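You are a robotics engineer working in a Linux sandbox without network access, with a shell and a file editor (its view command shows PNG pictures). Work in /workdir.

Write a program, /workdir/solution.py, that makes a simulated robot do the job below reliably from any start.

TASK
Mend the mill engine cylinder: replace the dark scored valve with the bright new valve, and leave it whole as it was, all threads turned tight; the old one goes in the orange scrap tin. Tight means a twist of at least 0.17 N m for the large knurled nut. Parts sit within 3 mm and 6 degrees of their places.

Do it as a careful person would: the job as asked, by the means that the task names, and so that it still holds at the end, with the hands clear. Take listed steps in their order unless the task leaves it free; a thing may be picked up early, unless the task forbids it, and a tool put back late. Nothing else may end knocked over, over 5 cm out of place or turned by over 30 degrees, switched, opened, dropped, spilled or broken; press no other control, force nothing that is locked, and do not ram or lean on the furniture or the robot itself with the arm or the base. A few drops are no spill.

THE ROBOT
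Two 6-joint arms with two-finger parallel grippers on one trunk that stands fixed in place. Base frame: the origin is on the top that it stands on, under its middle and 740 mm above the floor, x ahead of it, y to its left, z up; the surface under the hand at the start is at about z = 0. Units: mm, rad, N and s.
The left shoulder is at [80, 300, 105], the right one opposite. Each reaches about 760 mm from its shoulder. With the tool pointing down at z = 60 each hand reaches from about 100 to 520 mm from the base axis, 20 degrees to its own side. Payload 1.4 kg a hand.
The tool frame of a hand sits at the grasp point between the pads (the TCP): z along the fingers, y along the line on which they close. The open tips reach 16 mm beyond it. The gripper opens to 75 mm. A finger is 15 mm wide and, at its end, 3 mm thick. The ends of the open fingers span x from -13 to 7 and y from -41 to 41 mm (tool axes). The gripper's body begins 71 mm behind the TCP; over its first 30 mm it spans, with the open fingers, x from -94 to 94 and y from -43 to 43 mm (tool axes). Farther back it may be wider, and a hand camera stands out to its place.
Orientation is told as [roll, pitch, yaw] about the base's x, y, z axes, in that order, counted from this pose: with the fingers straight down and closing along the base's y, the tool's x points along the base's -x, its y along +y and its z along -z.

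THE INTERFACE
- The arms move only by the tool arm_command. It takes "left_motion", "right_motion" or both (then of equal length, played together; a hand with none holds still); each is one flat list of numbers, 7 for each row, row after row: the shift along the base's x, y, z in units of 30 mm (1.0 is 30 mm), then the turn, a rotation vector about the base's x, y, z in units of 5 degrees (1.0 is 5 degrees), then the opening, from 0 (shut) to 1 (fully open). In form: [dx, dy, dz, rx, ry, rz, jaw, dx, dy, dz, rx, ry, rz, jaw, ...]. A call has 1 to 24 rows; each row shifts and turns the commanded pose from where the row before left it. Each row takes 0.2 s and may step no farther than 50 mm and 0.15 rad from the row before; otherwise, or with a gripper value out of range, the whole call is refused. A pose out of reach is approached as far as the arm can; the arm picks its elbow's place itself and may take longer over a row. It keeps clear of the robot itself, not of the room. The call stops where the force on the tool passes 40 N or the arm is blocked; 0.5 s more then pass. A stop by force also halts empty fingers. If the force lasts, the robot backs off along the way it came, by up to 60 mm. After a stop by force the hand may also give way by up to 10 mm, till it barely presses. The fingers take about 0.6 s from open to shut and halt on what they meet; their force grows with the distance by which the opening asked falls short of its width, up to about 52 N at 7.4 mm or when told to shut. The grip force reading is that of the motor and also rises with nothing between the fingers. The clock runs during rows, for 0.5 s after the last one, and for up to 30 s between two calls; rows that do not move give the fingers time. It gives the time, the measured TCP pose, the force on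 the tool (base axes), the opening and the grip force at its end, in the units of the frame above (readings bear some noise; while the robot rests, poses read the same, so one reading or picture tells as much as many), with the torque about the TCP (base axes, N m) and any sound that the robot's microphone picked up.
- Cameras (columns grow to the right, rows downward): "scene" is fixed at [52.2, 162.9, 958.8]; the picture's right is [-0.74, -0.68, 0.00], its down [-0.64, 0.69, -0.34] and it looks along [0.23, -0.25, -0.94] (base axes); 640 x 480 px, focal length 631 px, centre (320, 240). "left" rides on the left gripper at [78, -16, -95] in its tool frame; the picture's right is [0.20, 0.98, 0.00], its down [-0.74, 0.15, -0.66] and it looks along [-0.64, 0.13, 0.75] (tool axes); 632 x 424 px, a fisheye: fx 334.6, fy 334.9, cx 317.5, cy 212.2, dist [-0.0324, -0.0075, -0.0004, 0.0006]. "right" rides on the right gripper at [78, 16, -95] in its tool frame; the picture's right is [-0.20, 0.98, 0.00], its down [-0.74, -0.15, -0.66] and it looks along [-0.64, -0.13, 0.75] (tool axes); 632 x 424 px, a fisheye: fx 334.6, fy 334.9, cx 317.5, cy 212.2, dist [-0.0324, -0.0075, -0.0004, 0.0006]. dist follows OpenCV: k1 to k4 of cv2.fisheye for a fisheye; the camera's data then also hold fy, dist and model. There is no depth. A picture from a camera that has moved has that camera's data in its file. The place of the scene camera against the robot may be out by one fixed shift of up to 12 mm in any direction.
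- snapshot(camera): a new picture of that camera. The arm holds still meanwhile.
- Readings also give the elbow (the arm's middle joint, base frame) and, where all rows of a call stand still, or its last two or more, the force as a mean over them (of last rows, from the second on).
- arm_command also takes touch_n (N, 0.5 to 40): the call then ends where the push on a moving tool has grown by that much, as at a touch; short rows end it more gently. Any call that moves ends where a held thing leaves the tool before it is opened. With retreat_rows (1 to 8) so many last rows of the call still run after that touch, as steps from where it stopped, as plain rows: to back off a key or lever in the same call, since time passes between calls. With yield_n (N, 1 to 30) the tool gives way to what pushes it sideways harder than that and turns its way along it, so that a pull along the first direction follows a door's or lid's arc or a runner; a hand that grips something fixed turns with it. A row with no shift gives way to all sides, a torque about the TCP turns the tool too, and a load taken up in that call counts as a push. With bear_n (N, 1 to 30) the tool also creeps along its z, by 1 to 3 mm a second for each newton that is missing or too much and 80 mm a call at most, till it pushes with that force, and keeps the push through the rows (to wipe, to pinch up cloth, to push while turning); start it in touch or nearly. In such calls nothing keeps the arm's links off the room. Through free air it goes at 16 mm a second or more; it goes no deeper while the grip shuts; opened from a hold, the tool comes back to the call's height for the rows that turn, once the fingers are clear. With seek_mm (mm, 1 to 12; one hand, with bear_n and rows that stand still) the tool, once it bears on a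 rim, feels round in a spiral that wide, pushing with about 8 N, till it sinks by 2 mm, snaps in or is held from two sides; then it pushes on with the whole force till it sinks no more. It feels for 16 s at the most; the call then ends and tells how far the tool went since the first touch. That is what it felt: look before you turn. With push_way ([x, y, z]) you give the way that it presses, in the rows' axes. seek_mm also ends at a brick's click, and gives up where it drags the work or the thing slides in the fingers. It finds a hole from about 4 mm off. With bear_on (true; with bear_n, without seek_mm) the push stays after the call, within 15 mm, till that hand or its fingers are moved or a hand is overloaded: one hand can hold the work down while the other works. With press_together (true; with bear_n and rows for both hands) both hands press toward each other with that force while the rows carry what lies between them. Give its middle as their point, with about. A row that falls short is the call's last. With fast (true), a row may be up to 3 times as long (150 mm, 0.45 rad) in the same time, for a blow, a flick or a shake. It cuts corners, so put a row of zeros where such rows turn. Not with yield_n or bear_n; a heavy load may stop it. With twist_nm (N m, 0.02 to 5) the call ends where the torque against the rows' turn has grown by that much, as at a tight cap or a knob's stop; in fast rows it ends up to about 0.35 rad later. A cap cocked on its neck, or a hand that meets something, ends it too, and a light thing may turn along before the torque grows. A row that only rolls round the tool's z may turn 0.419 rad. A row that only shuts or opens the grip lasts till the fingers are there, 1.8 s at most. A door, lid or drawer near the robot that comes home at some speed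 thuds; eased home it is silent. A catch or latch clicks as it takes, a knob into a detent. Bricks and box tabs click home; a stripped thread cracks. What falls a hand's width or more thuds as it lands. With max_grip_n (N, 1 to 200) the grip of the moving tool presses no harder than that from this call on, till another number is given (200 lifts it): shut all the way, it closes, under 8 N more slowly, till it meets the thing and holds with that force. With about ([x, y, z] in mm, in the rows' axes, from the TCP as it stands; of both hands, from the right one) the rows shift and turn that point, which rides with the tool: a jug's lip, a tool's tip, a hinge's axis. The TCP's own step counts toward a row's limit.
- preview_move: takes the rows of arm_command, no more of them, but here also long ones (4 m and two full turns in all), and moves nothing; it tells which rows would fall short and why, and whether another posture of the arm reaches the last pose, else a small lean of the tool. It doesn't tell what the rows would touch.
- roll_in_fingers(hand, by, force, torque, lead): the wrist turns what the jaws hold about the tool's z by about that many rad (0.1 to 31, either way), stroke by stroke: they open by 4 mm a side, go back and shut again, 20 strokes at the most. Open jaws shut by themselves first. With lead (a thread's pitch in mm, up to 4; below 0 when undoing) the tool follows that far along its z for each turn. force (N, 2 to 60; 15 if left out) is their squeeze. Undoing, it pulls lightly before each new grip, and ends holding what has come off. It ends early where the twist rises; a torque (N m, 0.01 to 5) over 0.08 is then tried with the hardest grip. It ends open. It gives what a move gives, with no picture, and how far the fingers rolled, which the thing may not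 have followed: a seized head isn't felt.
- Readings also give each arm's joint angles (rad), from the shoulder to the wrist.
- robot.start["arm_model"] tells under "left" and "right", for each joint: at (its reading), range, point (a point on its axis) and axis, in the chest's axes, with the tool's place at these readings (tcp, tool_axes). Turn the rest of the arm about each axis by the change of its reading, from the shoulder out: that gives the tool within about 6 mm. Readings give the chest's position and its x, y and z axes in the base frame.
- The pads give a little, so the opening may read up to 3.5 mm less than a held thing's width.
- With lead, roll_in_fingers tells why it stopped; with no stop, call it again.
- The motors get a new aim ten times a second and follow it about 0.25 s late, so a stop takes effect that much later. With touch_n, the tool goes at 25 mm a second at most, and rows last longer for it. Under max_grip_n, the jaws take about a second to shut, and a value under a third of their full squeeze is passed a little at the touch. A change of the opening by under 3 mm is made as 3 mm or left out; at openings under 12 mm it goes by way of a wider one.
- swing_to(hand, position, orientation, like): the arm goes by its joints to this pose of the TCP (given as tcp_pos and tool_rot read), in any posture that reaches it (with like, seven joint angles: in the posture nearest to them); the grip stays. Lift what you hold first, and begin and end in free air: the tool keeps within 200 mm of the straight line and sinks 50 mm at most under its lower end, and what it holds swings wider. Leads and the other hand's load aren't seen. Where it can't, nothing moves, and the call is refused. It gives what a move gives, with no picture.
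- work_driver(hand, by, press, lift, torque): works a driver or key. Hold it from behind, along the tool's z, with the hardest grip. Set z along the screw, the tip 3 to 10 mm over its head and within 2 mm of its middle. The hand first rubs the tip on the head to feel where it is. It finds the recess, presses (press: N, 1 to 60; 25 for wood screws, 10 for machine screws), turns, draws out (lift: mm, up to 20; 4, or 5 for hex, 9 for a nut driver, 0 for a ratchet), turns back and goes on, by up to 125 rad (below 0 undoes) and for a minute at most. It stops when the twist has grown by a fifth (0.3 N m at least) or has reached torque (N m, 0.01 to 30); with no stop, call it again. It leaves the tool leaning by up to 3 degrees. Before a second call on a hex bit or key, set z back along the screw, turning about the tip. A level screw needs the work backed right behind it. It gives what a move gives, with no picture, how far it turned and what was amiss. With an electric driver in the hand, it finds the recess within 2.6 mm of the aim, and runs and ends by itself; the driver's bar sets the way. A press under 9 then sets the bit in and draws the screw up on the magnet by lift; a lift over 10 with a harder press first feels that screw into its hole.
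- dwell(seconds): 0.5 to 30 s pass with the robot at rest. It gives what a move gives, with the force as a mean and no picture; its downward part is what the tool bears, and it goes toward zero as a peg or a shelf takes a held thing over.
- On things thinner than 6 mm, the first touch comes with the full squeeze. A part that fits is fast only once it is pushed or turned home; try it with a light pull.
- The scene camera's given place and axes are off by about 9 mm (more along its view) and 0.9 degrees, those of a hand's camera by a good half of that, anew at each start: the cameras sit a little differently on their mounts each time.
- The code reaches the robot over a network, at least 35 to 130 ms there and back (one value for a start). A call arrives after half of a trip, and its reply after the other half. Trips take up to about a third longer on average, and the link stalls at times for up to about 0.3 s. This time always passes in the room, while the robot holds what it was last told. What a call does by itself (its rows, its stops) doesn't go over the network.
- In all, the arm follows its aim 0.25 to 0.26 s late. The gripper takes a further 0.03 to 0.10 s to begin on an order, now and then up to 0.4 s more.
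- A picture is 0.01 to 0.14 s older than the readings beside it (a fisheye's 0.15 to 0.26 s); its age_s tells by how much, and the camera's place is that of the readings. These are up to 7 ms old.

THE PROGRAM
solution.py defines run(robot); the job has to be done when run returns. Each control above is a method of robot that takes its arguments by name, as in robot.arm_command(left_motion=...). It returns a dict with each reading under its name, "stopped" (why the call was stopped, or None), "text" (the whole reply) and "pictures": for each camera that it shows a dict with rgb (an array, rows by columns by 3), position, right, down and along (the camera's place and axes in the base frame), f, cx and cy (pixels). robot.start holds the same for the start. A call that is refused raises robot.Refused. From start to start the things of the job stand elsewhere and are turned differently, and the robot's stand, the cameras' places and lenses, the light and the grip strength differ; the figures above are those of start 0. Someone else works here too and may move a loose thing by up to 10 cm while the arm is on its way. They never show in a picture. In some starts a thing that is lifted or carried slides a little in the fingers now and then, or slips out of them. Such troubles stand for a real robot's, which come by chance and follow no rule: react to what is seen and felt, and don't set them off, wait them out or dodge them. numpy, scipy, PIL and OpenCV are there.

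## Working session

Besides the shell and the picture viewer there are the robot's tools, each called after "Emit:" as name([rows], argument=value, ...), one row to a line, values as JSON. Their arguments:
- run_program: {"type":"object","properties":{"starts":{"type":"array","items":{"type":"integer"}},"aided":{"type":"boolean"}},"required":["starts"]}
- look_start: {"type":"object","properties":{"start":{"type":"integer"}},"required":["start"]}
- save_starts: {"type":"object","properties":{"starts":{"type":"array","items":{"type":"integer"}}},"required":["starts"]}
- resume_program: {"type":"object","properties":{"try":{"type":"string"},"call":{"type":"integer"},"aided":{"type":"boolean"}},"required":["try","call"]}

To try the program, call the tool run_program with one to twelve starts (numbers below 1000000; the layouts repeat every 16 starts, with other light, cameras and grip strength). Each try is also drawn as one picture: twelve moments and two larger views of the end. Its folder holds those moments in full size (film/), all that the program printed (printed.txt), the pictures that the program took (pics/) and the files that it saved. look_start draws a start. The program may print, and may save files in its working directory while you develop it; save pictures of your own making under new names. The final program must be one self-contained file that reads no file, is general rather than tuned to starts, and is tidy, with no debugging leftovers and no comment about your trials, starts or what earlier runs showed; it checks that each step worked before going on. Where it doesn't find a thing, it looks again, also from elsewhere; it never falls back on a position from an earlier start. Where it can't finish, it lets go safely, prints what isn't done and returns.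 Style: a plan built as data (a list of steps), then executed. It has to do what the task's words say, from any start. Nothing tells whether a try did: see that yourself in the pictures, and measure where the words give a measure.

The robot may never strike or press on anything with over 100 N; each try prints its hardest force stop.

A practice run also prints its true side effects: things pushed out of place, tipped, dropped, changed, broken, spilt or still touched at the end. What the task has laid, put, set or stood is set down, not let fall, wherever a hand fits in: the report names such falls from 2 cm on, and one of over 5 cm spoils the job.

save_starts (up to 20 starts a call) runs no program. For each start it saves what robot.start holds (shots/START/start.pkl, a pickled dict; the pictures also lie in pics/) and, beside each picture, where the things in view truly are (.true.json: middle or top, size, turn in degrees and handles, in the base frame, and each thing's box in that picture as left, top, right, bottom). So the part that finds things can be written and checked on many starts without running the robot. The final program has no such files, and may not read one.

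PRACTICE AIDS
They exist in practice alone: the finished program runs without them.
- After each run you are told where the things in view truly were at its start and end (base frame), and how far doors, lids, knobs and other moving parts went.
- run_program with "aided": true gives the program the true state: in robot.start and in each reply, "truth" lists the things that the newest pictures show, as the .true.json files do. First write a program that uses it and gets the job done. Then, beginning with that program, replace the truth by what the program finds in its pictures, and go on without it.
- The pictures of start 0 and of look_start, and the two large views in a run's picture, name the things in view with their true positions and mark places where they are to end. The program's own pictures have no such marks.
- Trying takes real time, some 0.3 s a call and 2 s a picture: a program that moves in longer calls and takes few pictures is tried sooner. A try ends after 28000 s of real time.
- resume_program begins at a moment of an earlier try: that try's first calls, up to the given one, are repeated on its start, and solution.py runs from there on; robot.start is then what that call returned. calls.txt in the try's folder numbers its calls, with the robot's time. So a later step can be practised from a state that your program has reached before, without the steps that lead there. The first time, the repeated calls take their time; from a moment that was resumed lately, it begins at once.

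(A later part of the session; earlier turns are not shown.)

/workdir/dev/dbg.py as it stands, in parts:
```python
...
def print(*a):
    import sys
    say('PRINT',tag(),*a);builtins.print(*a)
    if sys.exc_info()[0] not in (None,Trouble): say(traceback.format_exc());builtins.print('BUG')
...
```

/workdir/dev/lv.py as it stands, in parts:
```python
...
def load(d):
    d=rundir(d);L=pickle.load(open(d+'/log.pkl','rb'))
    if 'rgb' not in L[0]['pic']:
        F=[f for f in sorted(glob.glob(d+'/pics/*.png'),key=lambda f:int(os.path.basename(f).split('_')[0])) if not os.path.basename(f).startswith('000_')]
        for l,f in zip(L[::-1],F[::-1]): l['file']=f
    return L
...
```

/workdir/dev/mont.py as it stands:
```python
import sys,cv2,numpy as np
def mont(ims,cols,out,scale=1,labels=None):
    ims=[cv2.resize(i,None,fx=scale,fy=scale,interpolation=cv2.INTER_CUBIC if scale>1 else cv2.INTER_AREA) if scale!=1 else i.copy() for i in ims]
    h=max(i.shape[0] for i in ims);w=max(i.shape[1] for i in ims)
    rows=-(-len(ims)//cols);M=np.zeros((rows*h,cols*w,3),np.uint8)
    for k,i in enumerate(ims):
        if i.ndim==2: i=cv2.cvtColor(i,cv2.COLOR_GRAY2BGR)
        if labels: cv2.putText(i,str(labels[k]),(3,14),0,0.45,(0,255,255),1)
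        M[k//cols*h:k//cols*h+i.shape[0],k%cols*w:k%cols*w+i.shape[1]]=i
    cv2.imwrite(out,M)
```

```bash
cd /workdir; cat dev/dbg.py; cat /tmp/extra.py; cat dev/res.py; cat dev/dry.py; ls runs | tail -30
```

```text
import pickle, time, traceback, builtins, base64, zlib
np.set_printoptions(precision=1,suppress=True,linewidth=220)
LOG=[];STATES=[];_out=open('log.txt','w');_t0=time.time();RB=[None];RESUME=None;TMAX=1500;STOP_AFTER=99;START_AT=None
def say(*a): builtins.print(*a,file=_out,flush=True)
def print(*a):
    import sys
    say('PRINT',tag(),*a);builtins.print(*a)
    if sys.exc_info()[0] not in (None,Trouble): say(traceback.format_exc());builtins.print('BUG')
def tag(): return '#%d t=%.0f'%(RB[0].n,RB[0].t)
def dump(): pickle.dump(LOG,open('log.pkl','wb'));pickle.dump(STATES,open('states.pkl','wb'));pickle.dump(CALLS,open('calls.pkl','wb'))
class Stop(BaseException): pass
class Spy:
    def __init__(s,robot,n=0): s.r=robot;s.start=robot.start;s.Refused=robot.Refused;s.n=n;s.truth=robot.start.get('truth');s.t=s.t0=robot.start.get('time_s',0);s.W=None;s.known={}
    def __getattr__(s,name):
        def call(**kw):
            if s.t-s.t0>TMAX: raise Stop()
            r=getattr(s.r,name)(**kw);s.n+=1;s.t=r.get('time_s',s.t)
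            s.truth=r.get('truth')
            if name=='snapshot':
                LOG.append(dict(n=s.n,side=kw['camera'],pic={k:v for k,v in r['pictures'][kw['camera']].items() if k!='rgb'},truth=s.truth))
            extra=[l[:150] for l in r['text'].split('\n') if not l.startswith(('left_','right_','chest','time_s','taken','head pan','stops so far')) and 'joints allow' not in l and l.strip()]
            if extra or r['stopped']: say('   !#%d'%s.n,r['stopped'],extra)
            return r
        return call
SHORT={'bright new valve':'new','blue valve chest':'chest','bright chest plate':'plate','large knurled nut':'nut','orange scrap tin':'tin','blue mill cylinder':'cyl','dark scored valve':'old'}
def tr(*names):
    R=RB[0];T=[t for t in (R.truth or []) if 'centre' in t]
    for t in T:
        if t['name']=='blue mill cylinder' and R.W is None: R.W=inverse(flat(*t['centre'][:2],0,t['yaw']*DEG))
    if R.W is None: return ''
    out=[]
    for t in T:
        k=SHORT.get(t['name'],'old' if 'valve' in t['name'] and ('dark' in t['name'] or 'scored' in t['name']) else None)
        if k and (not names or any(k in n for n in names)): out.append('%s%s/%.0f/%s'%(k,place(R.W,t['centre']).round().astype(int).tolist(),wrapped(t.get('yaw',0)*DEG+yaw_of(R.W))/DEG,t.get('tilt')))
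    return 'TRUE '+' '.join(out).replace(', ',',')
def fr(f): return 'None' if f is None else '%s/%.1f/%.1f'%(f[:3,3].round(1),yaw_of(f)/DEG,np.arccos(np.clip(f[2,2],-1,1))/DEG)
def hand(A):
    T=A.tool;return '%s p%s z%s yaw%.0f F%s Tz%.2f gap%.1f/%.0f'%(A.side[0],T[:3,3],T[:2,2]/DEG,np.arctan2(-T[0,1],T[1,1])/DEG,A.force.round(),A.torque[2],A.gap,A.grip_force)
_take=Arm.take
def take(self,reply,*a,**k):
    _take(self,reply,*a,**k);self.force=np.array(reply[self.side+'_ft_force'],float);self.grip_force=float(reply[self.side+'_gripper_force'])
Arm.take=take
_snap=Arm.snap
def snap(self):
    v=_snap(self)
    LOG[-1].update(tool=self.tool,mount=self.mount.copy(),gap=self.gap,joints=self.joints.copy(),offsets=self.offsets.copy(),root=self.root.copy())
    return v
Arm.snap=snap
_look=Bench.look
def look(self,arm,**k):
    b=arm.tool;v=_look(self,arm,**k)
    LOG[-1].update(before=b,tool=arm.tool,root=arm.root.copy(),held=arm.held and arm.held.name,grip=arm.grip,parts={k:(p.frame,p.fitted) for k,p in self.parts.items()},after=arm.offsets.copy())
    say('      look',tag(),arm.side[0],'%.2f'%v.agree,'at',arm.tool[:3,3],'moved',step_between(b,arm.tool)[:3],*(['held %.2f'%getattr(v,'held_agree',-1),arm.grip[:3,3],arm.grip[:2,2]/DEG] if arm.held else []))
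    return v
Bench.look=look
def trace(name,fmt,indent='    '):
    f=globals()[name]
    def g(*a,**k):
        try: r=f(*a,**k)
        except Trouble as e:
            say(indent+name,tag(),'RAISED',e);raise
        say(indent+name,tag(),*fmt(r,*a,**k));return r
    g.__name__=name;globals()[name]=g
trace('close_on',lambda r,A,p,*a:(hand(A),tr(p.name)))
trace('touch_down',lambda r,A,g,m:('%.1f'%r,hand(A),fr(A.tool@A.grip),tr(A.held.name)))
trace('rises_when_pulled',lambda r,A,z:(r,'%.1f'%(A.tool[2,3]-z),hand(A),tr('nut')))
trace('pull_tight',lambda r,B,A,n,h:(r,hand(A),tr('nut')))
trace('watch',lambda r,B,A,p,*a:(p.name,fr(r),tr(p.name)))
trace('inspect',lambda r,B,p,pos:(p.name,pos,r and r.side,fr(p.frame),tr(p.name)),'  ')
trace('work_out_pose',lambda r,B,v,p,pos:(len(v),fr(r[0]),'%.2f'%r[1],'sup %.0f'%r[2]))
trace('grasp',lambda r,B,A,p,g:(p.name,hand(A),tr(p.name)),'  ')
trace('put_down',lambda r,B,A,*a:(hand(A),tr()),'  ')
trace('let_go',lambda r,A,*a:(hand(A),))
trace('line_up',lambda r,B,A,g,*a:('miss',step_between(A.tool,g())*np.r_[1,1,1,[1/DEG]*3]))
trace('insert',lambda r,B,p,h:(p.name,tr(p.name)),'  ')
trace('relay',lambda r,B,p,h:(r,p.name,tr(p.name)),'  ')
trace('shove',lambda r,B,p:(p.name,tr(p.name)),'  ')
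trace('calibrate_mount',lambda r,s,m:('%.2f'%r[1],step_between(m,r[0])*np.r_[1,1,1,[1/DEG]*3]))
_follow=Arm.follow
def follow(self,path,**o):
    r=_follow(self,path,**o)
    if o.get('fast') and self.jaw==0: say('    stroke',tag(),r,hand(self),tr('nut'))
    elif len(path)==1 and self.jaw==0 and not self.held: say('      tw %.2f'%self.torque[2],'%.1f'%(self.heading(self.tool)/DEG))
    return r
Arm.follow=follow
CALLS=[]
_play=Arm.play
def play(self,path,**o):
    a,j,s=self.aim.copy(),self.joints.copy(),self.sag.copy();r=None
    try:
        r=_play(self,path,**o);return r
    finally: CALLS.append(dict(n=self.robot.n,side=self.side,aim0=a,j0=j,sag=s,path=np.array(path),aim=self.aim.copy(),j=self.joints.copy(),held=self.held and self.held.name,jaw=self.jaw,r=r,o=o,F=self.force,T=self.torque,by=[f.name for f in traceback.extract_stack(limit=8)]))
Arm.play=play
trace('seating_error',lambda r,B,A,p:('%.2f'%r,fr(p.frame),tr(p.name)))
def save_state(B):
    return dict(n=B.robot.n,state=B.state.copy(),doubt=B.doubt,main=B.main and B.main.side,clutter=list(B.clutter),W=B.robot.W,
        parts={k:{a:v for a,v in vars(p).items() if a in('frame','fitted','sure')} for k,p in B.parts.items()},
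        arms=[{a:(v and v.name if a=='held' else v) for a,v in vars(A).items() if a!='robot'} for A in B.arms])
def load_state(robot,S):
    B=object.__new__(Bench);B.robot=robot;B.parts=make_parts();B.cylinder=cylinder_shape();B.clutter=S['clutter'];B.state=S['state'];B.doubt=S['doubt'];B.arms=[]
    for k,d in S['parts'].items(): vars(B.parts[k]).update(d)
    for d in S['arms']:
        A=object.__new__(Arm);vars(A).update(d);A.robot=robot;A.held=B.parts.get(d['held']);vars(A).setdefault('barred',[]);vars(A).setdefault('balls',np.array([(x,y,-78,17) for x in (-78,-55,-32,-9) for y in (-45,-15,15,45)]+[(*(A.mount[:3,3]+(6,0,-6)),22),(40,0,-108,14),(-44,0,-120,40),(-44,0,-160,45)]));B.arms.append(A)
    B.main=next((A for A in B.arms if A.side==S['main']),None);robot.n=S['n'];robot.W=S['W']
    return B
_carry=carry_out
def carry_out(B,step,name,*a):
    k=next(i for i,p in enumerate(PLAN) if p[0] is step and p[1]==name)
    STATES.append((k,pickle.dumps(save_state(B))))
    say('=== %d'%k,step.__name__,name,tag(),'real %.0f'%(time.time()-_t0))
    ok=_carry(B,step,name,*a)
    say('--- %d'%k,ok,tag(),'cyl',B.state[12:14],'%.1f'%(B.state[14]/DEG),'off',(B.state[:12]*1e3).round().astype(int),tr());dump()
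    if k>=STOP_AFTER: raise Stop()
    return ok
_run=run
def run(robot):
    RB[0]=R=Spy(robot);tr()
    try:
        if RESUME is None: _run(R)
        else:
            global STOP_AFTER
            D=pickle.loads(zlib.decompress(base64.b64decode(RESUME)));k,STOP_AFTER,code,S=D[min(D,key=lambda t:abs(t-R.t))];B=load_state(R,pickle.loads(S));P=B.parts;exec(code)
            for step,name,_ in PLAN[k:]:
                if not carry_out(B,step,name): break
    except Stop: say('STOP')
    except Exception: say(traceback.format_exc());builtins.print(traceback.format_exc()[-300:])
    dump()

_travel=travel
def travel(B,A,goal):
    try: return _travel(B,A,goal)
    except Trouble as e:
        if 'free way' in str(e):
            say('NOWAY',tag(),'from',hand(A),'to',fr(goal),[f.name for f in traceback.extract_stack(limit=9)])
            pickle.dump((save_state(B),goal),open('noway%d.pkl'%RB[0].n,'wb'))
        raise
_td=touch_down
def touch_down(A,goal,most):
    say('      td start',tag(),'%.1f'%(A.tool[2,3]-goal[2,3]),'goal',goal[:3,3],'F',A.force,'sag',(A.sag*1e3).round(),'lead',((A.aim-A.joints-A.sag)*1e3).round(),tr(A.held.name))
    return _td(A,goal,most)
"""res.py RUN:STATESTEP[:STARTAT[:STOPAFTER[:python]]] ...: builds solution.py that resumes there; prints the call numbers."""
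import sys,glob,pickle,zlib,base64,os,re
out={}
for spec in sys.argv[1:]:
    if spec.startswith('+'): continue
    run,step,start,stop,code=(spec.split(':',4)+['']*4)[:5]
    d=sorted(glob.glob('/workdir/runs/'+run+'*'))[0]
    k,S=next(s for s in pickle.load(open(d+'/states.pkl','rb')) if s[0]==int(step))
    t=float(re.search(r'^=== %s .* t=(\d+)'%step,open(d+'/log.txt').read(),re.M)[1])
    out[t]=(int(start or k),int(stop or 99),code,S);print(os.path.basename(d),'call',pickle.loads(S)['n'],t)
open('/tmp/res_extra.py','w').write('RESUME=%r\n'%base64.b64encode(zlib.compress(pickle.dumps(out))).decode()+'\n'.join(a[1:] for a in sys.argv[1:] if a.startswith('+'))+'\n')
os.system('/workdir/dev/mk.sh /tmp/res_extra.py')
exec(open("/workdir/dev/dv.py").read())
import traceback
LAY=[int(a) for a in sys.argv[1:]] or range(16)
class Refused(Exception): pass
def go(s,vpose=None,tpose=None,verbose=False):
    global watch,inspect,touch_down,rises_when_pulled,pull_tight,calibrate,put_down,grasp
    st=pickle.load(open(f'/workdir/shots/{s}/start.pkl','rb'))
    class R: start=st
    R.Refused=Refused
    allt=[t for f in glob.glob(f'/workdir/shots/{s}/pics/*.true.json') for t in json.load(open(f))['things'] if 'centre' in t]
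    g=lambda n:next((t for t in allt if t['name']==n),None)
    c=g('blue valve chest')['centre'];W=flat(c[0],c[1],0,-np.pi/2);Wi=inverse(W)
    B=Bench(R);B.assume_cylinder(W);B.main=B.arms[0];T=[0];notes=[]
    t=g('bright new valve');V=Wi@flat(*t['centre'],t['yaw']*DEG)
    if s==5: V=V@pose(axes=turn((np.pi/2,0,0)))
    if s==7: V=V@pose(axes=turn((np.pi,0,0)))
    if s==9:
        up=unit(np.array([.39,-.35,.85]));V=pose(V[:3,3],turn((0,0,133*DEG))@turn(unit(np.cross(up,UP))*np.arccos(up[2])))
    t=g('orange scrap tin');truth={'new valve':V if vpose is None else vpose,'tin':Wi@flat(*t['centre'],t['yaw']*DEG) if tpose is None else tpose}
    for k,f in truth.items(): B.parts[k].frame=pose(f[:3,3])
    def play(self,path,**o):
        for j in path:
            over=np.maximum(self.limits[:,0]-j,j-self.limits[:,1]).max()
            if over>0.02: notes.append('limit%.2f'%over)
            T[0]+=0.2
        T[0]+=0.7;self.aim=self.joints=np.clip(path[-1],*self.limits.T);self.gap=self.jaw*75
        if self.jaw==0: self.gap=self.w
        if o.get('twist_nm'): return B.cur.frame[2,3]>119
        return True
    Arm.play=play;Arm.FRICTION=np.zeros(6)
    class VV: agree=1
    Bench.look=lambda s,a,**k:(setattr(a,'oriented',True),VV)[1]
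    def close(arm,part,width,force=200): arm.w=width;B.cur=part;arm.set_jaw(0)
    globals()['close_on']=close
    def watch(b,a,p,*k): p.sure=True;return p.seat if p.fitted else p.frame
    def inspect(b,p,pos):
        arm=onlooker(b,p,pos);notes.append('see %s %s'%(p.name[:3],arm.side[0]))
        engage(b,arm);Y=[]
        for _ in range(2):
            tool,yaw=next(viewpoints(b,arm,p,pos,Y),(None,None))
            if tool is None: notes.append('1view');break
            Y.append(yaw);travel(b,arm,tool)
        if p.name in truth: p.frame=truth.pop(p.name)
        p.sure=True;return arm
    def touch_down(a,g,m): a.slide(g);T[0]+=2;return 0
    rises_when_pulled=lambda *a:True
    pull_tight=lambda *a:True
    def se(b,a,p): travel(b,a,a.leaning(hand_pose(UP*150,a.heading(a.tool)+np.pi/2)));return 0
    globals()['seating_error']=se
    def calibrate(b,a): a.calibrated=True;travel(b,a,a.root@hand_pose(a.pivots[0]*(1,1,0)+(170,0,100),0,25*DEG))
    def pd(b,a,sp,ax,h=None):
        p=a.held;_pd(b,a,sp,ax,h);notes.append('%s>%s%s%s'%(p.name[:3],a.side[0],sp()[:2].round().astype(int).tolist(),'' if ax[2,2]<-.999 else '/%.0f'%(np.arccos(-ax[2,2])/DEG)))
    def gr(b,a,p,g):
        z=(p.frame@inverse(g))[2,2]
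        if z>-.999 or g[2,3]>p.grip_depth: notes.append('grasp %s/%.0f+%.0f'%(p.name[:3],np.arccos(-z)/DEG,g[2,3]-p.grip_depth))
        _gr(b,a,p,g)
    put_down=pd;grasp=gr;t0=time.time()
    try:
        engage(B,B.main)
        for step,n,_ in PLAN[2:]: step(B,B.parts.get(n))
        ok='OK'
    except Trouble as e: ok='FAIL %s %s: %s'%(step.__name__,n,e);verbose and traceback.print_exc()
    print(s,ok,'%.0fs cpu %.0f'%(T[0],time.time()-t0),*notes,flush=True)
_pd=put_down;_gr=grasp
if __name__=='__main__':
    for s in LAY: go(s,verbose=len(LAY)==1)
033_start90015
034_start90011
035_start322
036_start320
036_start321
036_start334
036_start404
036_start409
036_start413
036_start7229
036_start90007
036_start90011
036_start90015
037_start512
037_start513
037_start515
037_start516
037_start517
037_start519
037_start521
037_start522
037_start523
037_start525
037_start526
037_start527
038_start513
038_start515
038_start523
038_start525
038_start526
```

```bash
cd /workdir; grep -n "=== 6" runs/038_start526/log.txt; awk '/=== 6/,/--- 6/' runs/038_start526/log.txt | cut -c1-260 | head -90
```

```text
163:=== 6 scrap old valve #279 t=337 real 516
=== 6 scrap old valve #279 t=337 real 516
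      look #282 t=342 l 0.91 at [150.2  84.3 109.1] moved [ 3.5 -4.1 -1.6]
      look #284 t=346 l 0.65 at [155.3  67.8 108.7] moved [-0.2  0.4 -1.5]
    work_out_pose #284 t=346 2 [152.3  69.8  17.8]/87.1/1.2 0.94 sup 89
  inspect #284 t=346 tin [149.7  91.1  23. ] left [152.3  69.8  23. ]/87.1/0.0 TRUE tin[151,66,23]/87/0
      look #287 t=353 l 0.64 at [ -0.3   1.5 146.2] moved [-0.5  0.  -6.3]
      look #289 t=354 l 0.63 at [ -1.2   0.8 125.5] moved [-1.   0.7 -0. ]
    line_up #290 t=355 miss [-0.5 -0.   1.1 -0.2  0.  -0.1]
      look #292 t=356 l 0.62 at [  0.4  -0.2 107.1] moved [ 0.1 -0.1 -0. ]
    line_up #293 t=357 miss [ 0.1 -0.3  0.2  0.3 -0.   0. ]
    close_on #294 t=359 l p[  0.1   0.5 104.5] z[-0.1 -0.1] yaw-0 F[ 1. -0.  1.] Tz0.01 gap21.3/58 TRUE old[0,0,91]/0/0
      look #298 t=362 l 0.68 at [  0.3  -0.4 124.6] moved [0.5 0.4 0.1] held -1.00 [ 0.4 -0.  14.2] [ 0.1 -0.1]
  grasp #298 t=362 old valve l p[  0.3  -0.4 124.6] z[-0.2 -0.2] yaw-0 F[ 0.  0. -1.] Tz0.00 gap21.3/58 TRUE old[0,-1,110]/0/0
      look #300 t=367 l 0.78 at [149.7  65.8  87.8] moved [-1.  -1.1 -0. ] held -1.00 [ 0.5 -0.  14.3] [ 0.3 -0.1]
    watch #300 t=367 tin [154.3  70.4  17.4]/87.1/0.7 TRUE tin[151,66,23]/87/0
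      td start #301 t=370 11.5 goal [153.2  69.3  40.5] F [ 1.8 -1.4 -1.2] sag [-1.  3. -8.  2.  3.  4.] lead [ -2.   0.  14. -11. -11.  -4.] TRUE old[155,70,32]/45/10
    touch_down #302 t=371 10.0 l p[152.9  69.8  50.5] z[6.1 6.1] yaw45 F[-1.  0. -0.] Tz0.00 gap21.3/58 [154.1  71.   36.3]/44.5/9.0 TRUE old[155,68,30]/44/9
  put_down #302 t=371 RAISED something lies where the old valve was to go
PRINT #302 t=371 scrap: something lies where the old valve was to go
PRINT #303 t=373 scrap: neither hand reaches the tin
PRINT #303 t=373 scrap: neither hand reaches the tin
PRINT #303 t=373 scrap: neither hand reaches the tin
PRINT #303 t=373 scrap: neither hand reaches the tin
PRINT #303 t=373 scrap: neither hand reaches the tin
PRINT #303 t=373 scrap: neither hand reaches the tin
PRINT #303 t=373 scrap: neither hand reaches the tin
--- 6 False #303 t=373 cyl [302.4 104.7] -93.9 off [ 68   8 -30 -69  19  38   0   0   0   0   0   0] TRUE new[222,-62,21]/152/0 plate[-128,111,17]/56/0 nut[-119,-41,19]/-38/0 old[155,69,61]/44/9 tin[151,66,23]/87/0 cyl[0,0,68]/0/0
```

```bash
cd /workdir; cat dev/src/75_find.py dev/src/65_pose.py; cat dev/src/20_shape.py | head -130
```

```text
# ---------------------------------------------------------------- finding loose parts


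def ground(bench, points, part):
    """The height of the surface on which a part would lie at these points."""
    top = max([PORT_FACE] + [slab.seat[2, 3] + slab.half[2] for slab in map(bench.parts.get, ("chest", "plate"))
                             if slab.fitted and slab is not part])
    height, tin = np.zeros(np.shape(points)[:-1]), bench.parts["tin"]
    for low, high in (BOARD, BASE_PLATE, ((-39, -25), (39, 25, top))):
        height[np.all((points[..., :2] > low[:2]) & (points[..., :2] < high[:2]), axis=-1)] = high[2]
    if tin.sure and part is not tin:
        height[np.all(np.abs(place(inverse(tin.frame), points)[..., :2]) < TIN_INSIDE, axis=-1)] = tin.frame[2, 3] - 7
    return height


def spots(bench, view, part):
    """Places at which a picture shows a blob of the part's colour and size, as (score, position), best first."""
    def blurred(image, width):
        return cv2.GaussianBlur(image, (0, 0), width * part.radius / cell)

    cell = 2.5
    points = np.moveaxis(np.mgrid[-390:390:cell, -400:195:cell, 0:1][..., 0], 0, -1)
    points[..., 2] = ground(bench, points, part) + part.half[2]
    local = place(inverse(view.frame), points)
    likeness = np.where(is_mat(view) | is_wood(view), 0, 0.3) + 0.7 * part.colour(view)
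    likeness = view.sample(likeness.astype(np.float32), view.pixels(local))
    some = likeness > 0
    likeness[some] *= view.clear(local[some], bench.covers(view, part, 2.5))
    if part.colour is is_steel:
        likeness[points[..., 2] == BASE_PLATE[1][2] + part.half[2]] *= 0.3
    score = 2 * (blurred(likeness, 0.45) - blurred(likeness, 1.2))
    peaks = (score > 0.12) & (score >= cv2.dilate(score, np.ones((int(2.2 * part.radius / cell),) * 2)))
    middles = blurred(likeness[..., None] ** 3 * points, 1.2)[peaks] / blurred(likeness ** 3, 1.2)[peaks][:, None]
    middles[:, 2] = points[peaks][:, 2]
    return sorted(zip(score[peaks], middles), key=lambda spot: -spot[0])


def resting_axes(part, leaning):
    """The ways in which a part may lie: flat on a face, or else leaning on something."""
    leans = [np.eye(3)] if not leaning else [turn(tilt * DEG * np.array([np.cos(way), np.sin(way), 0]))
                                             for tilt in (20, 36) for way in np.arange(8) * np.pi / 4]
    for up in part.ups:
        upright = turn(np.cross(up, UP) * np.pi / 2) if up[2] == 0 else np.diag([1, up[2], up[2]])
        for yaw in np.arange(0, 360 / part.turns if up[2] else 360, 15 if leaning else 7.5):
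            yield from (lean @ turn((0, 0, yaw * DEG)) @ upright for lean in leans)


def nearest_to_rays(views, points, guess):
    """The point nearest to the rays from the cameras through these points, held weakly to a guess."""
    matrix, pull = 0.02 * np.eye(3), 0.02 * guess
    for view, point in zip(views, points):
        ray = unit(point - view.frame[:3, 3])
        across = np.eye(3) - np.outer(ray, ray)
        matrix, pull = matrix + across, pull + across @ point
    return np.linalg.solve(matrix, pull)


def colour_share(view, part, frame):
    """How much of the part's picture at this frame has its colour, and how much shows the bare table."""
    grid = np.array(list(itertools.product(np.linspace(-0.65, 0.65, 7), repeat=3))) * part.half
    points = place(inverse(view.frame) @ frame, grid)
    pixels = view.pixels(points[view.clear(points)]).round().astype(int)
    if len(pixels) < 20:
        return 0.0, 1.0
    own = part.colour(view)[pixels[:, 1], pixels[:, 0]]
    return own.mean(), ((is_mat(view) | is_wood(view))[pixels[:, 1], pixels[:, 0]] & ~own).mean()


def fit_part(bench, views, part, frame, shift, tilt, slip=1.5):
    """Lays a part's edges on those in the views. The cameras of all but the last may be out of place by slip."""
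    def frames_of(values):
        errors = [*values[6:].reshape(-1, 3), np.zeros(3)]
        return [inverse(shifted(view.frame, error)) @ nudged(frame, values[:6]) for view, error in zip(views, errors)]

    sights = [(view, functools.partial(view.edges, part.shape, covers=bench.covers(view, part, 0.5))) for view in views]
    yaw = 0.01 if part.turns > 2 and abs(frame[2, 2]) > 0.9 else 4
    fit = fit_edges(sights, frames_of, [shift, shift, 0.7 * shift, tilt * DEG, tilt * DEG, yaw * DEG]
                    + [slip] * (3 * len(views) - 3))
    return nudged(frame, fit.values[:6]), fit


Finding = collections.namedtuple("Finding", "frame agree support")


def work_out_pose(bench, views, part, positions):
    """How a part lies that shows near these positions in these views, and how well that is borne out."""
    patches = [Patch(view, position, part.radius) for view, position in zip(views, positions)]
    results = []
    for leaning in (False, True) if part.seat is not None else (False,):
        guesses = []
        for axes in resting_axes(part, leaning):
            scores, shifts = zip(*[patch.support(part.shape, pose(position, axes))
                                   for patch, position in zip(patches, positions)])
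            guesses.append((sum(scores), axes, np.add(positions, shifts)))
        tried = []
        for _, axes, points in sorted(guesses, key=lambda guess: -guess[0]):
            if len(tried) < 6 and all(length(turn_vector(copy[:3, :3].T @ other)) > 20 * DEG
                                      for other in tried for copy in part.copies(pose(axes=axes))):
                tried.append(axes)
                rest = np.r_[points[-1, :2], ground(bench, points[-1], part) + part.extent(axes[2])]
                frame, fit = fit_part(bench, views, part, pose(nearest_to_rays(views, points, rest), axes), 2,
                                      8 if leaning else 0.7)
                agree = fit.agree * (bench.cylinder.depth(place(frame, 0.9 * CORNERS * part.half)) < 7)
                results.append(Finding(frame, agree, (agree - 0.3) * fit.count * (0.9 if leaning else 1)))
    return max(results, key=lambda result: result.support)


def right_side_up(views, frame):
    """The frame of a nut that lies on a face, turned over if need be: its underside has a boss, its top is plain."""
    frame = frame @ pose(axes=DOWN) if frame[2, 2] < 0 else frame
    radius, angle = np.meshgrid(np.arange(5.5, 10.6, 0.5), np.arange(0, 360, 10) * DEG)
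    spokes = place(frame, np.stack([radius * np.cos(angle), radius * np.sin(angle), np.full_like(angle, 6.5)], -1))
    for view in views:
        grey = view.sample(view.grey, view.project(spokes))
        ridges = np.abs(grey[:, 4:] + grey[:, :-4] - 2 * grey[:, 2:-2]).max(axis=1)
        if np.percentile(ridges * view.clear(place(inverse(view.frame), spokes[:, -1])), 80) > 0.11:
            return frame @ pose(axes=DOWN)
    return frame


def levelled(frame, within=7 * DEG):
    """The frame set flat on its nearest face, if it is nearly so."""
    axis = np.abs(frame[2, :3]).argmax()
    lean = np.cross(frame[:3, axis] * np.sign(frame[2, axis]), UP)
    if length(lean) > np.sin(within):
        return frame.copy()
    return nudged(frame, np.r_[0, 0, 0, unit(lean) * np.arcsin(length(lean))])


def lies_flat(frame):
    return np.abs(frame[2, :3]).max() > 0.9999


def sits_in_place(part, frame):
    """Whether a part at this frame is on its seat or, if it is a nut, on its stud."""
    if part.seat is None:
        return False
    miss = step_between(part.seat, nearest_copy(part, frame, part.seat))
    if part.turns > 2:
        return length(miss[:2]) < 3.5 and abs(miss[2] - 3) < 6 and frame[2, 2] > 0.9
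    return length(miss[:2]) < 2.5 and abs(miss[2]) < 2 and length(miss[3:]) < 4.5 * DEG


def nearest_copy(part, frame, like):
    return min(part.copies(frame), key=lambda copy: length(step_between(copy, like)[3:]))


# ---------------------------------------------------------------- how a loose part lies


def edge_maps(view, centre, size):
    """For eight directions, how much each pixel of a patch looks like an edge that runs that way."""
    patch = view.sample(view.ink, np.stack(np.meshgrid(*[np.arange(-size, size + 1)] * 2), axis=-1) + centre)
    right, down = cv2.Sobel(patch, -1, 1, 0) / 4, cv2.Sobel(patch, -1, 0, 1) / 4
    maps = []
    for angle in np.arange(8) * np.pi / 8:
        across, along = (np.sqrt(((right * np.cos(a) + down * np.sin(a)) ** 2).mean(axis=2))
                         for a in (angle, angle + np.pi / 2))
        strength = np.clip((across - 1.2 * along - 0.015) / 0.11, 0, 1).astype(np.float32)
        maps.append(cv2.GaussianBlur(cv2.dilate(strength, np.ones((3, 3))), (0, 0), 1.5))
    return np.array(maps)


class Patch:
    """The part of a picture round a point, for trying out many poses of a shape."""

    def __init__(self, view, position, radius):
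        self.view, self.back = view, inverse(view.frame)
        self.scale = view.focal[0] / length(place(self.back, position))
        self.centre, self.slack = view.project(position).round(), int((4 + 0.3 * radius) * self.scale)
        self.size = int(1.5 * radius * self.scale) + self.slack + 8
        self.maps = edge_maps(view, self.centre, self.size)
        self.windows = np.lib.stride_tricks.sliding_window_view(self.maps, (2 * self.slack + 1,) * 2, axis=(1, 2))

    def support(self, shape, frame):
        """How many millimetres of the shape's edges are borne out, less those that aren't, and at what shift."""
        seen = self.back @ frame
        points, tangents = self.view.edges(shape, seen)
        if len(points) < 4:
            return 0.0, np.zeros(3)
        pixels, normals = self.view.across(seen, points, tangents)
        weights = shape.spacing * np.linalg.norm(np.cross(unit(points - inverse(seen)[:3, 3]), tangents), axis=1)
        way = np.round(np.arctan2(normals[:, 1], normals[:, 0]) * 8 / np.pi).astype(int) % 8
        column, row = np.clip(np.round(pixels - self.centre) + self.size - self.slack, 0,
                              2 * (self.size - self.slack)).astype(int).T
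        scores = np.tensordot(weights, self.windows[way, row, column], 1) - 0.3 * weights.sum()
        at = np.unravel_index(scores.argmax(), scores.shape)
        rays = self.view.rays([self.centre, self.centre + np.array(at[::-1]) - self.slack])
        return float(scores[at]), (rays[1] - rays[0]) * length(seen[:3, 3])


# ---------------------------------------------------------------- shapes


class Shape:
    """Edges that a camera can see, and convex solids that hide what is behind them."""

    def __init__(self, spacing=3.0):
        self.spacing = spacing
        self.points, self.tangents = np.zeros((0, 3)), np.zeros((0, 3))
        self.solids, self.rounds = [], []

    def _add(self, points, tangents):
        self.points = np.vstack([self.points, points])
        self.tangents = np.vstack([self.tangents, np.broadcast_to(tangents, points.shape)])
        return self

    def line(self, a, b):
        a, b = np.array(a, float), np.array(b, float)
        count = max(1, round(length(b - a) / self.spacing))
        return self._add(a + np.outer((np.arange(count) + 0.5) / count, b - a), unit(b - a))

    def outline(self, corners):
        for a, b in zip(corners, np.roll(corners, -1, axis=0)):
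            self.line(a, b)
        return self

    def oblong(self, half_x, half_y, z):
        return self.outline([(half_x * i, half_y * j, z) for i, j in ((1, 1), (-1, 1), (-1, -1), (1, -1))])

    @staticmethod
    def _ring(axis, count):
        u, v = np.eye(3)[(axis + 1) % 3], np.eye(3)[(axis + 2) % 3]
        angle = (np.arange(count) + 0.5) * 2 * np.pi / count
        return np.outer(np.cos(angle), u) + np.outer(np.sin(angle), v)

    def circle(self, centre, radius, axis=2):
        ring = self._ring(axis, max(12, round(2 * np.pi * radius / self.spacing)))
        return self._add(centre + radius * ring, np.cross(np.eye(3)[axis], ring))

    def solid(self, corners):
        planes = ConvexHull(corners).equations
        self.solids.append(np.unique(planes.round(5), axis=0))
        return self

    def box(self, low, high):
        corners = np.array(list(itertools.product(*zip(low, high))), float)
        for a, b in itertools.combinations(corners, 2):
            if np.count_nonzero(a != b) == 1:
                self.line(a, b)
        return self.solid(corners)

    def rod(self, start, radius, extent, axis=2, ends=(0, 1)):
        start, along = np.array(start, float), np.eye(3)[axis] * extent
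        for end in ends:
            self.circle(start + end * along, radius, axis)
        self.rounds.append((start, along, radius))
        ring = start + radius * self._ring(axis, 16)
        return self.solid(np.vstack([ring, ring + along]))

    def join(self, other, frame=np.eye(4)):
        axes = frame[:3, :3]
        self._add(place(frame, other.points), other.tangents @ axes.T)
        for planes in other.solids:
            normals = planes[:, :3] @ axes.T
            self.solids.append(np.c_[normals, planes[:, 3] - normals @ frame[:3, 3]])
        self.rounds += [(place(frame, start), axes @ along, radius) for start, along, radius in other.rounds]
        return self

    def hides(self, eye, points, skin=-0.3):
        """Which points lie behind one of the solids, these grown by skin."""
        hidden = np.zeros(len(points), bool)
        for planes in self.solids:
            at_eye = planes[:, :3] @ eye + planes[:, 3] - skin
            rate = (points - eye) @ planes[:, :3].T
            rate[np.abs(rate) < 1e-9] = 1e-9
            crossing = -at_eye / rate
            enter = np.where(rate < 0, crossing, 0).max(axis=1)
            leave = np.where(rate > 0, crossing, 1).min(axis=1)
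            hidden |= np.maximum(enter, 0) < np.minimum(leave, 1)
        return hidden

    def depth(self, points):
        """How deep the deepest of these points lies in the solids."""
        return -min((points @ planes[:, :3].T + planes[:, 3]).max(axis=1).min() for planes in self.solids)

    def edges(self, eye):
        """The edge points seen from eye, with their directions."""
        points, tangents = [self.points], [self.tangents]
        for start, along, radius in self.rounds:
            axis = unit(along)
            to_eye = eye - start - axis * (axis @ (eye - start))
            if length(to_eye) > 1.2 * radius:
                near, count = radius / length(to_eye), max(1, round(length(along) / self.spacing))
                for side in (-1, 1):
                    rim = near * unit(to_eye) + side * np.sqrt(1 - near ** 2) * np.cross(axis, unit(to_eye))
                    points.append(start + radius * rim + np.outer((np.arange(count) + 0.5) / count, along))
                    tangents.append(np.tile(axis, (count, 1)))
        points, tangents = np.vstack(points), np.vstack(tangents)
        seen = ~self.hides(eye, points) & (np.abs((unit(points - eye) * tangents).sum(axis=1)) < 0.97)
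        return points[seen], tangents[seen]


FINGER_TIP = 15.5
FINGER = np.array([[6.1, 3.07, 14.26], [5.8, 0.5, 15.5], [-6.6, -0.46, 14.5], [6.15, 7.49, -11.0],
                   [6.05, 24.0, -50.5], [-75.15, 3.98, -61.0]])
FINGER_EDGES = ((0, 3, 8, 0.1, 0.9), (3, 4, 14, 0.07, 0.9), (5, 2, 18, 0.3, 0.95), (2, 1, 3, 0.2, 0.7),
                (1, 0, 1, 0.5, 0.5))


def gripper_shape(gap):
    shape = Shape()
    tip = [(6.2, 0, 16), (6.2, 3, 16), (-6.6, 0, 16), (-6.6, 3, 16)]
    knee = [(6.2, 0.8, -11), (6.2, 7.5, -11), (-30, 0.8, -11), (-30, 7.5, -11)]
    root = [(6.2, 2.5, -62), (6.2, 24, -50), (6.2, 24, -62), (-76, 3, -62), (-76, 24, -62)]
    for side in (-1, 1):
        for corners in (tip + knee, knee + root):
            shape.solid((np.array(corners) + (0, gap / 2, 0)) * (1, side, 1))
    return shape.solid(list(itertools.product((-94, 7), (-62, 62), (-100, -61))))
```

```bash
cd /workdir; python - <<'E'
import json,glob
for f in sorted(glob.glob('shots/*/pics/*scene*.true.json'))[:6]:
    for t in json.load(open(f))['things']:
        if 'tin' in t['name']: print(f,t)
E
grep -h "watch.* tin \|work_out_pose\|inspect.* tin " runs/038*/log.txt runs/02[0-8]*/log.txt 2>/dev/null | grep -B1 "inspect.* tin " | head -60 | cut -c1-200; cat dev/lv.py; cat dev/dv.py
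```

```text
shots/0/pics/000_scene.true.json {'name': 'orange scrap tin', 'top': [315.0, -175.0, 16.0], 'size': [96.0, 66.0], 'yaw': -90.0}
shots/0/pics/000_scene.true.json {'name': 'orange scrap tin', 'centre': [315.0, -175.0, 23.0], 'size': [110.0, 80.0, 22.0], 'yaw': -90.0, 'tilt': 0, 'foot_top_z': [12.0, 34.0], 'box': [297, 134, 376, 212]}
shots/1/pics/000_scene.true.json {'name': 'orange scrap tin', 'top': [315.0, -75.0, 16.0], 'size': [96.0, 66.0], 'yaw': -90.0}
shots/1/pics/000_scene.true.json {'name': 'orange scrap tin', 'centre': [315.0, -75.0, 23.0], 'size': [110.0, 80.0, 22.0], 'yaw': -90.0, 'tilt': 0, 'foot_top_z': [12.0, 34.0], 'box': [302, 219, 361, 272]}
shots/10/pics/000_scene.true.json {'name': 'orange scrap tin', 'top': [365.0, -75.0, 16.0], 'size': [96.0, 66.0], 'yaw': -90.0}
shots/10/pics/000_scene.true.json {'name': 'orange scrap tin', 'centre': [365.0, -75.0, 23.0], 'size': [110.0, 80.0, 22.0], 'yaw': -90.0, 'tilt': 0, 'foot_top_z': [12.0, 34.0], 'box': [282, 273, 347, 312]}
shots/1005/pics/000_scene.true.json {'name': 'orange scrap tin', 'top': [365.0, -125.0, 16.0], 'size': [96.0, 66.0], 'yaw': -90.0}
shots/1005/pics/000_scene.true.json {'name': 'orange scrap tin', 'centre': [365.0, -125.0, 23.0], 'size': [110.0, 80.0, 22.0], 'yaw': -90.0, 'tilt': 0, 'foot_top_z': [12.0, 34.0], 'box': [424, 334, 520, 423]}
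shots/11/pics/000_scene.true.json {'name': 'orange scrap tin', 'top': [265.0, -175.0, 16.0], 'size': [96.0, 66.0], 'yaw': -90.0}
shots/11/pics/000_scene.true.json {'name': 'orange scrap tin', 'centre': [265.0, -175.0, 23.0], 'size': [110.0, 80.0, 22.0], 'yaw': -90.0, 'tilt': 0, 'foot_top_z': [12.0, 34.0], 'box': [384, 329, 448, 399]}
shots/12/pics/000_scene.true.json {'name': 'orange scrap tin', 'top': [365.0, -125.0, 16.0], 'size': [96.0, 66.0], 'yaw': -90.0}
shots/12/pics/000_scene.true.json {'name': 'orange scrap tin', 'centre': [365.0, -125.0, 23.0], 'size': [110.0, 80.0, 22.0], 'yaw': -90.0, 'tilt': 0, 'foot_top_z': [12.0, 34.0], 'box': [396, 301, 480, 388]}
    work_out_pose #262 t=320 2 [199.8  74.   23.2]/0.1/0.5 0.93 sup 82
  inspect #262 t=320 tin [199.9  79.7  23. ] left [199.8  74.   23. ]/0.1/0.0 TRUE tin[200,75,23]/0/0
--
    work_out_pose #777 t=864 2 [199.7  73.9  23.1]/-0.0/0.6 0.92 sup 78
  inspect #777 t=864 tin [203.   78.1  23. ] left [199.7  73.9  23. ]/-0.0/0.0 TRUE tin[200,75,23]/0/0
--
    work_out_pose #265 t=332 2 [200.4  73.7  23.1]/0.3/1.1 0.91 sup 87
  inspect #265 t=332 tin [200.9  83.1  23. ] left [200.4  73.7  23. ]/0.3/0.0 TRUE tin[200,75,23]/0/0
--
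    work_out_pose #784 t=907 2 [203.2  79.   19.1]/-0.1/1.0 0.95 sup 91
  inspect #784 t=907 tin [204.4  79.6  23. ] left [203.2  79.   23. ]/-0.1/0.0 TRUE tin[200,75,23]/0/0
--
    work_out_pose #237 t=309 2 [203.2  79.3  18.7]/0.1/1.0 0.93 sup 91
  inspect #237 t=309 tin [208.   76.7  23. ] left [203.2  79.3  23. ]/0.1/0.0 TRUE tin[200,75,23]/0/0
--
    work_out_pose #786 t=962 2 [203.6  78.7  18.9]/-0.1/0.9 0.95 sup 94
  inspect #786 t=962 tin [204.   77.7  23. ] left [203.6  78.7  23. ]/-0.1/0.0 TRUE tin[200,75,23]/0/0
--
    work_out_pose #231 t=315 2 [203.3  78.6  19.1]/-0.2/1.4 0.92 sup 89
  inspect #231 t=315 tin [206.7  77.3  23. ] left [203.3  78.6  23. ]/-0.2/0.0 TRUE tin[200,75,23]/0/0
--
    work_out_pose #685 t=843 2 [203.   79.   18.8]/-0.1/1.2 0.92 sup 89
  inspect #685 t=843 tin [204.4  79.3  23. ] left [203.  79.  23.]/-0.1/0.0 TRUE tin[200,75,23]/0/0
--
    work_out_pose #284 t=346 2 [152.3  69.8  17.8]/87.1/1.2 0.94 sup 89
  inspect #284 t=346 tin [149.7  91.1  23. ] left [152.3  69.8  23. ]/87.1/0.0 TRUE tin[151,66,23]/87/0
--
    work_out_pose #255 t=326 2 [200.5  73.3  23.3]/0.2/0.9 0.91 sup 87
  inspect #255 t=326 tin [202.7  80.   23. ] left [200.5  73.3  23. ]/0.2/0.0 TRUE tin[200,75,23]/0/0
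--
    work_out_pose #873 t=1055 2 [202.7  78.6  20. ]/0.1/1.2 0.88 sup 94
  inspect #873 t=1055 tin [204.   78.4  23. ] left [202.7  78.6  23. ]/0.1/0.0 TRUE tin[200,75,23]/0/0
--
    work_out_pose #265 t=374 2 [203.1  79.1  18.7]/-0.2/1.1 0.93 sup 90
  inspect #265 t=374 tin [200.8  82.1  23. ] left [203.1  79.1  23. ]/-0.2/0.0 TRUE tin[200,75,23]/0/0
--
    work_out_pose #983 t=1328 2 [202.1  79.2  20.2]/0.4/1.4 0.91 sup 86
  inspect #983 t=1328 tin [203.1  79.1  23. ] left [202.1  79.2  23. ]/0.4/0.0 TRUE tin[200,76,23]/0/0
--
    work_out_pose #259 t=342 2 [153.9  69.4  21.5]/80.2/1.6 0.89 sup 83
  inspect #259 t=342 tin [158.8  72.4  23. ] left [153.9  69.4  23. ]/80.2/0.0 TRUE tin[153,67,23]/-100/0
--
    work_out_pose #1014 t=1289 2 [150.5  71.8  21.6]/78.0/1.0 0.91 sup 86
  inspect #1014 t=1289 tin [157.1  70.2  23. ] left [150.5  71.8  23. ]/78.0/0.0 TRUE tin[150,71,23]/-102/0
--
    work_out_pose #234 t=341 2 [200.7  77.2  21.3]/-0.1/2.1 0.86 sup 81
  inspect #234 t=341 tin [206.9  76.5  23. ] left [200.7  77.2  23. ]/-0.1/0.0 TRUE tin[200,75,23]/0/0
--
    work_out_pose #860 t=1216 2 [203.4  79.   18.6]/-0.0/0.8 0.93 sup 90
  inspect #860 t=1216 tin [204.3  77.9  23. ] left [203.4  79.   23. ]/-0.0/0.0 TRUE tin[200,75,23]/0/0
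--
    work_out_pose #257 t=360 2 [200.9  73.7  23. ]/0.2/1.0 0.87 sup 83
  inspect #257 t=360 tin [200.9  81.6  23. ] left [200.9  73.7  23. ]/0.2/0.0 TRUE tin[200,75,23]/0/0
--
    work_out_pose #257 t=346 2 [152.5  69.9  18. ]/87.2/1.1 0.97 sup 93
  inspect #257 t=346 tin [149.9  67.8  23. ] left [152.5  69.9  23. ]/87.2/0.0 TRUE tin[151,66,23]/87/0
--
    work_out_pose #795 t=967 2 [151.6  66.7  21.4]/87.0/1.2 0.91 sup 83
  inspect #795 t=967 tin [154.5  70.1  23. ] left [151.6  66.7  23. ]/87.0/0.0 TRUE tin[151,66,23]/87/0
--
from dv import *
def last(k=-1): return sorted(glob.glob('/workdir/runs/*'))[k]
def rundir(d): return last() if d=='-' else d if '/' in d else sorted(glob.glob('/workdir/runs/'+d+'*'))[0]
def load(d):
    d=rundir(d);L=pickle.load(open(d+'/log.pkl','rb'))
    if 'rgb' not in L[0]['pic']:
        F=[f for f in sorted(glob.glob(d+'/pics/*.png'),key=lambda f:int(os.path.basename(f).split('_')[0])) if not os.path.basename(f).startswith('000_')]
        for l,f in zip(L[::-1],F[::-1]): l['file']=f
    return L
def mkview(l):
    v=View(dict(l['pic'],rgb=cv2.imread(l['file'])[:,:,::-1]) if 'file' in l else l['pic'])
    if 'tool' in l: v.frame=l['tool']@l['mount'];v.covers=[(gripper_shape(l['gap']),inverse(l['mount']),1.5)]
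    return v
def marks(l):
    v=mkview(l);P=make_parts();sh=cylinder_shape();out=[];cov=[]
    if 'parts' not in l: return []
    for k,(f,fitted) in l['parts'].items():
        if k==l['held']: fc=inverse(l['mount'])@l['grip'];out.append(epx(v,P[k].shape,fc));cov=[(P[k].shape,fc,1.5)]
        elif fitted: sh.join(P[k].shape,f)
        elif f is not None: out.append(epx(v,P[k].shape,inverse(v.frame)@f))
    return [epx(v,sh,inverse(v.frame),cov)]+([np.vstack(out)] if out else [])
if __name__=='__main__':
    L=load(sys.argv[1]);ns=[int(x) for x in sys.argv[2].split(',')]
    sc=float(sys.argv[3]) if len(sys.argv)>3 else 1
    crop=[int(x) for x in sys.argv[4].split(',')] if len(sys.argv)>4 and sys.argv[4]!='-' else (0,0,640,480)
    S=[min(L,key=lambda l:abs(l['n']-n)) for n in ns]
    ims=[draw(mkview(l),marks(l) if len(sys.argv)<6 else [],sc,crop) for l in S]
    mont(ims,max(1,min(len(ims),1550//ims[0].shape[1])),'/tmp/a.png',1,[l['n'] for l in S])
import glob,pickle,os,sys,json,time
import numpy as np
np.set_printoptions(precision=2,suppress=True,linewidth=220)
for f in sorted(glob.glob('/workdir/dev/src/*.py')): exec(compile(open(f).read(),f,'exec'),globals())
from mont import mont
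def draw(view,items,scale=2,crop=None,gamma=0.75):
    im=(255*(view.rgb[:,:,::-1]/255.)**gamma).astype(np.uint8)
    im=cv2.resize(im,None,fx=scale,fy=scale,interpolation=cv2.INTER_CUBIC)
    cols=[(0,0,255),(0,255,0),(255,0,255),(255,255,0),(0,255,255),(255,0,0)]
    for k,px in enumerate(items):
        for a in px:
            x,y=((a+.5)*scale).astype(int);im[max(y-1,0):max(y+1,0),max(x-1,0):max(x+1,0)]=cols[k%6]
    if crop is not None:
        x0,y0,x1,y1=[int(max(0,c)*scale) for c in crop];im=im[y0:y1,x0:x1]
    return im
def epx(view,shape,fc,covers=()): return view.pixels(place(fc,view.edges(shape,fc,covers)[0]))
def truth(s,name):
    return [t for t in json.load(open(f'/workdir/shots/{s}/pics/000_scene.true.json'))['things'] if t['name']==name and 'centre' in t]
```

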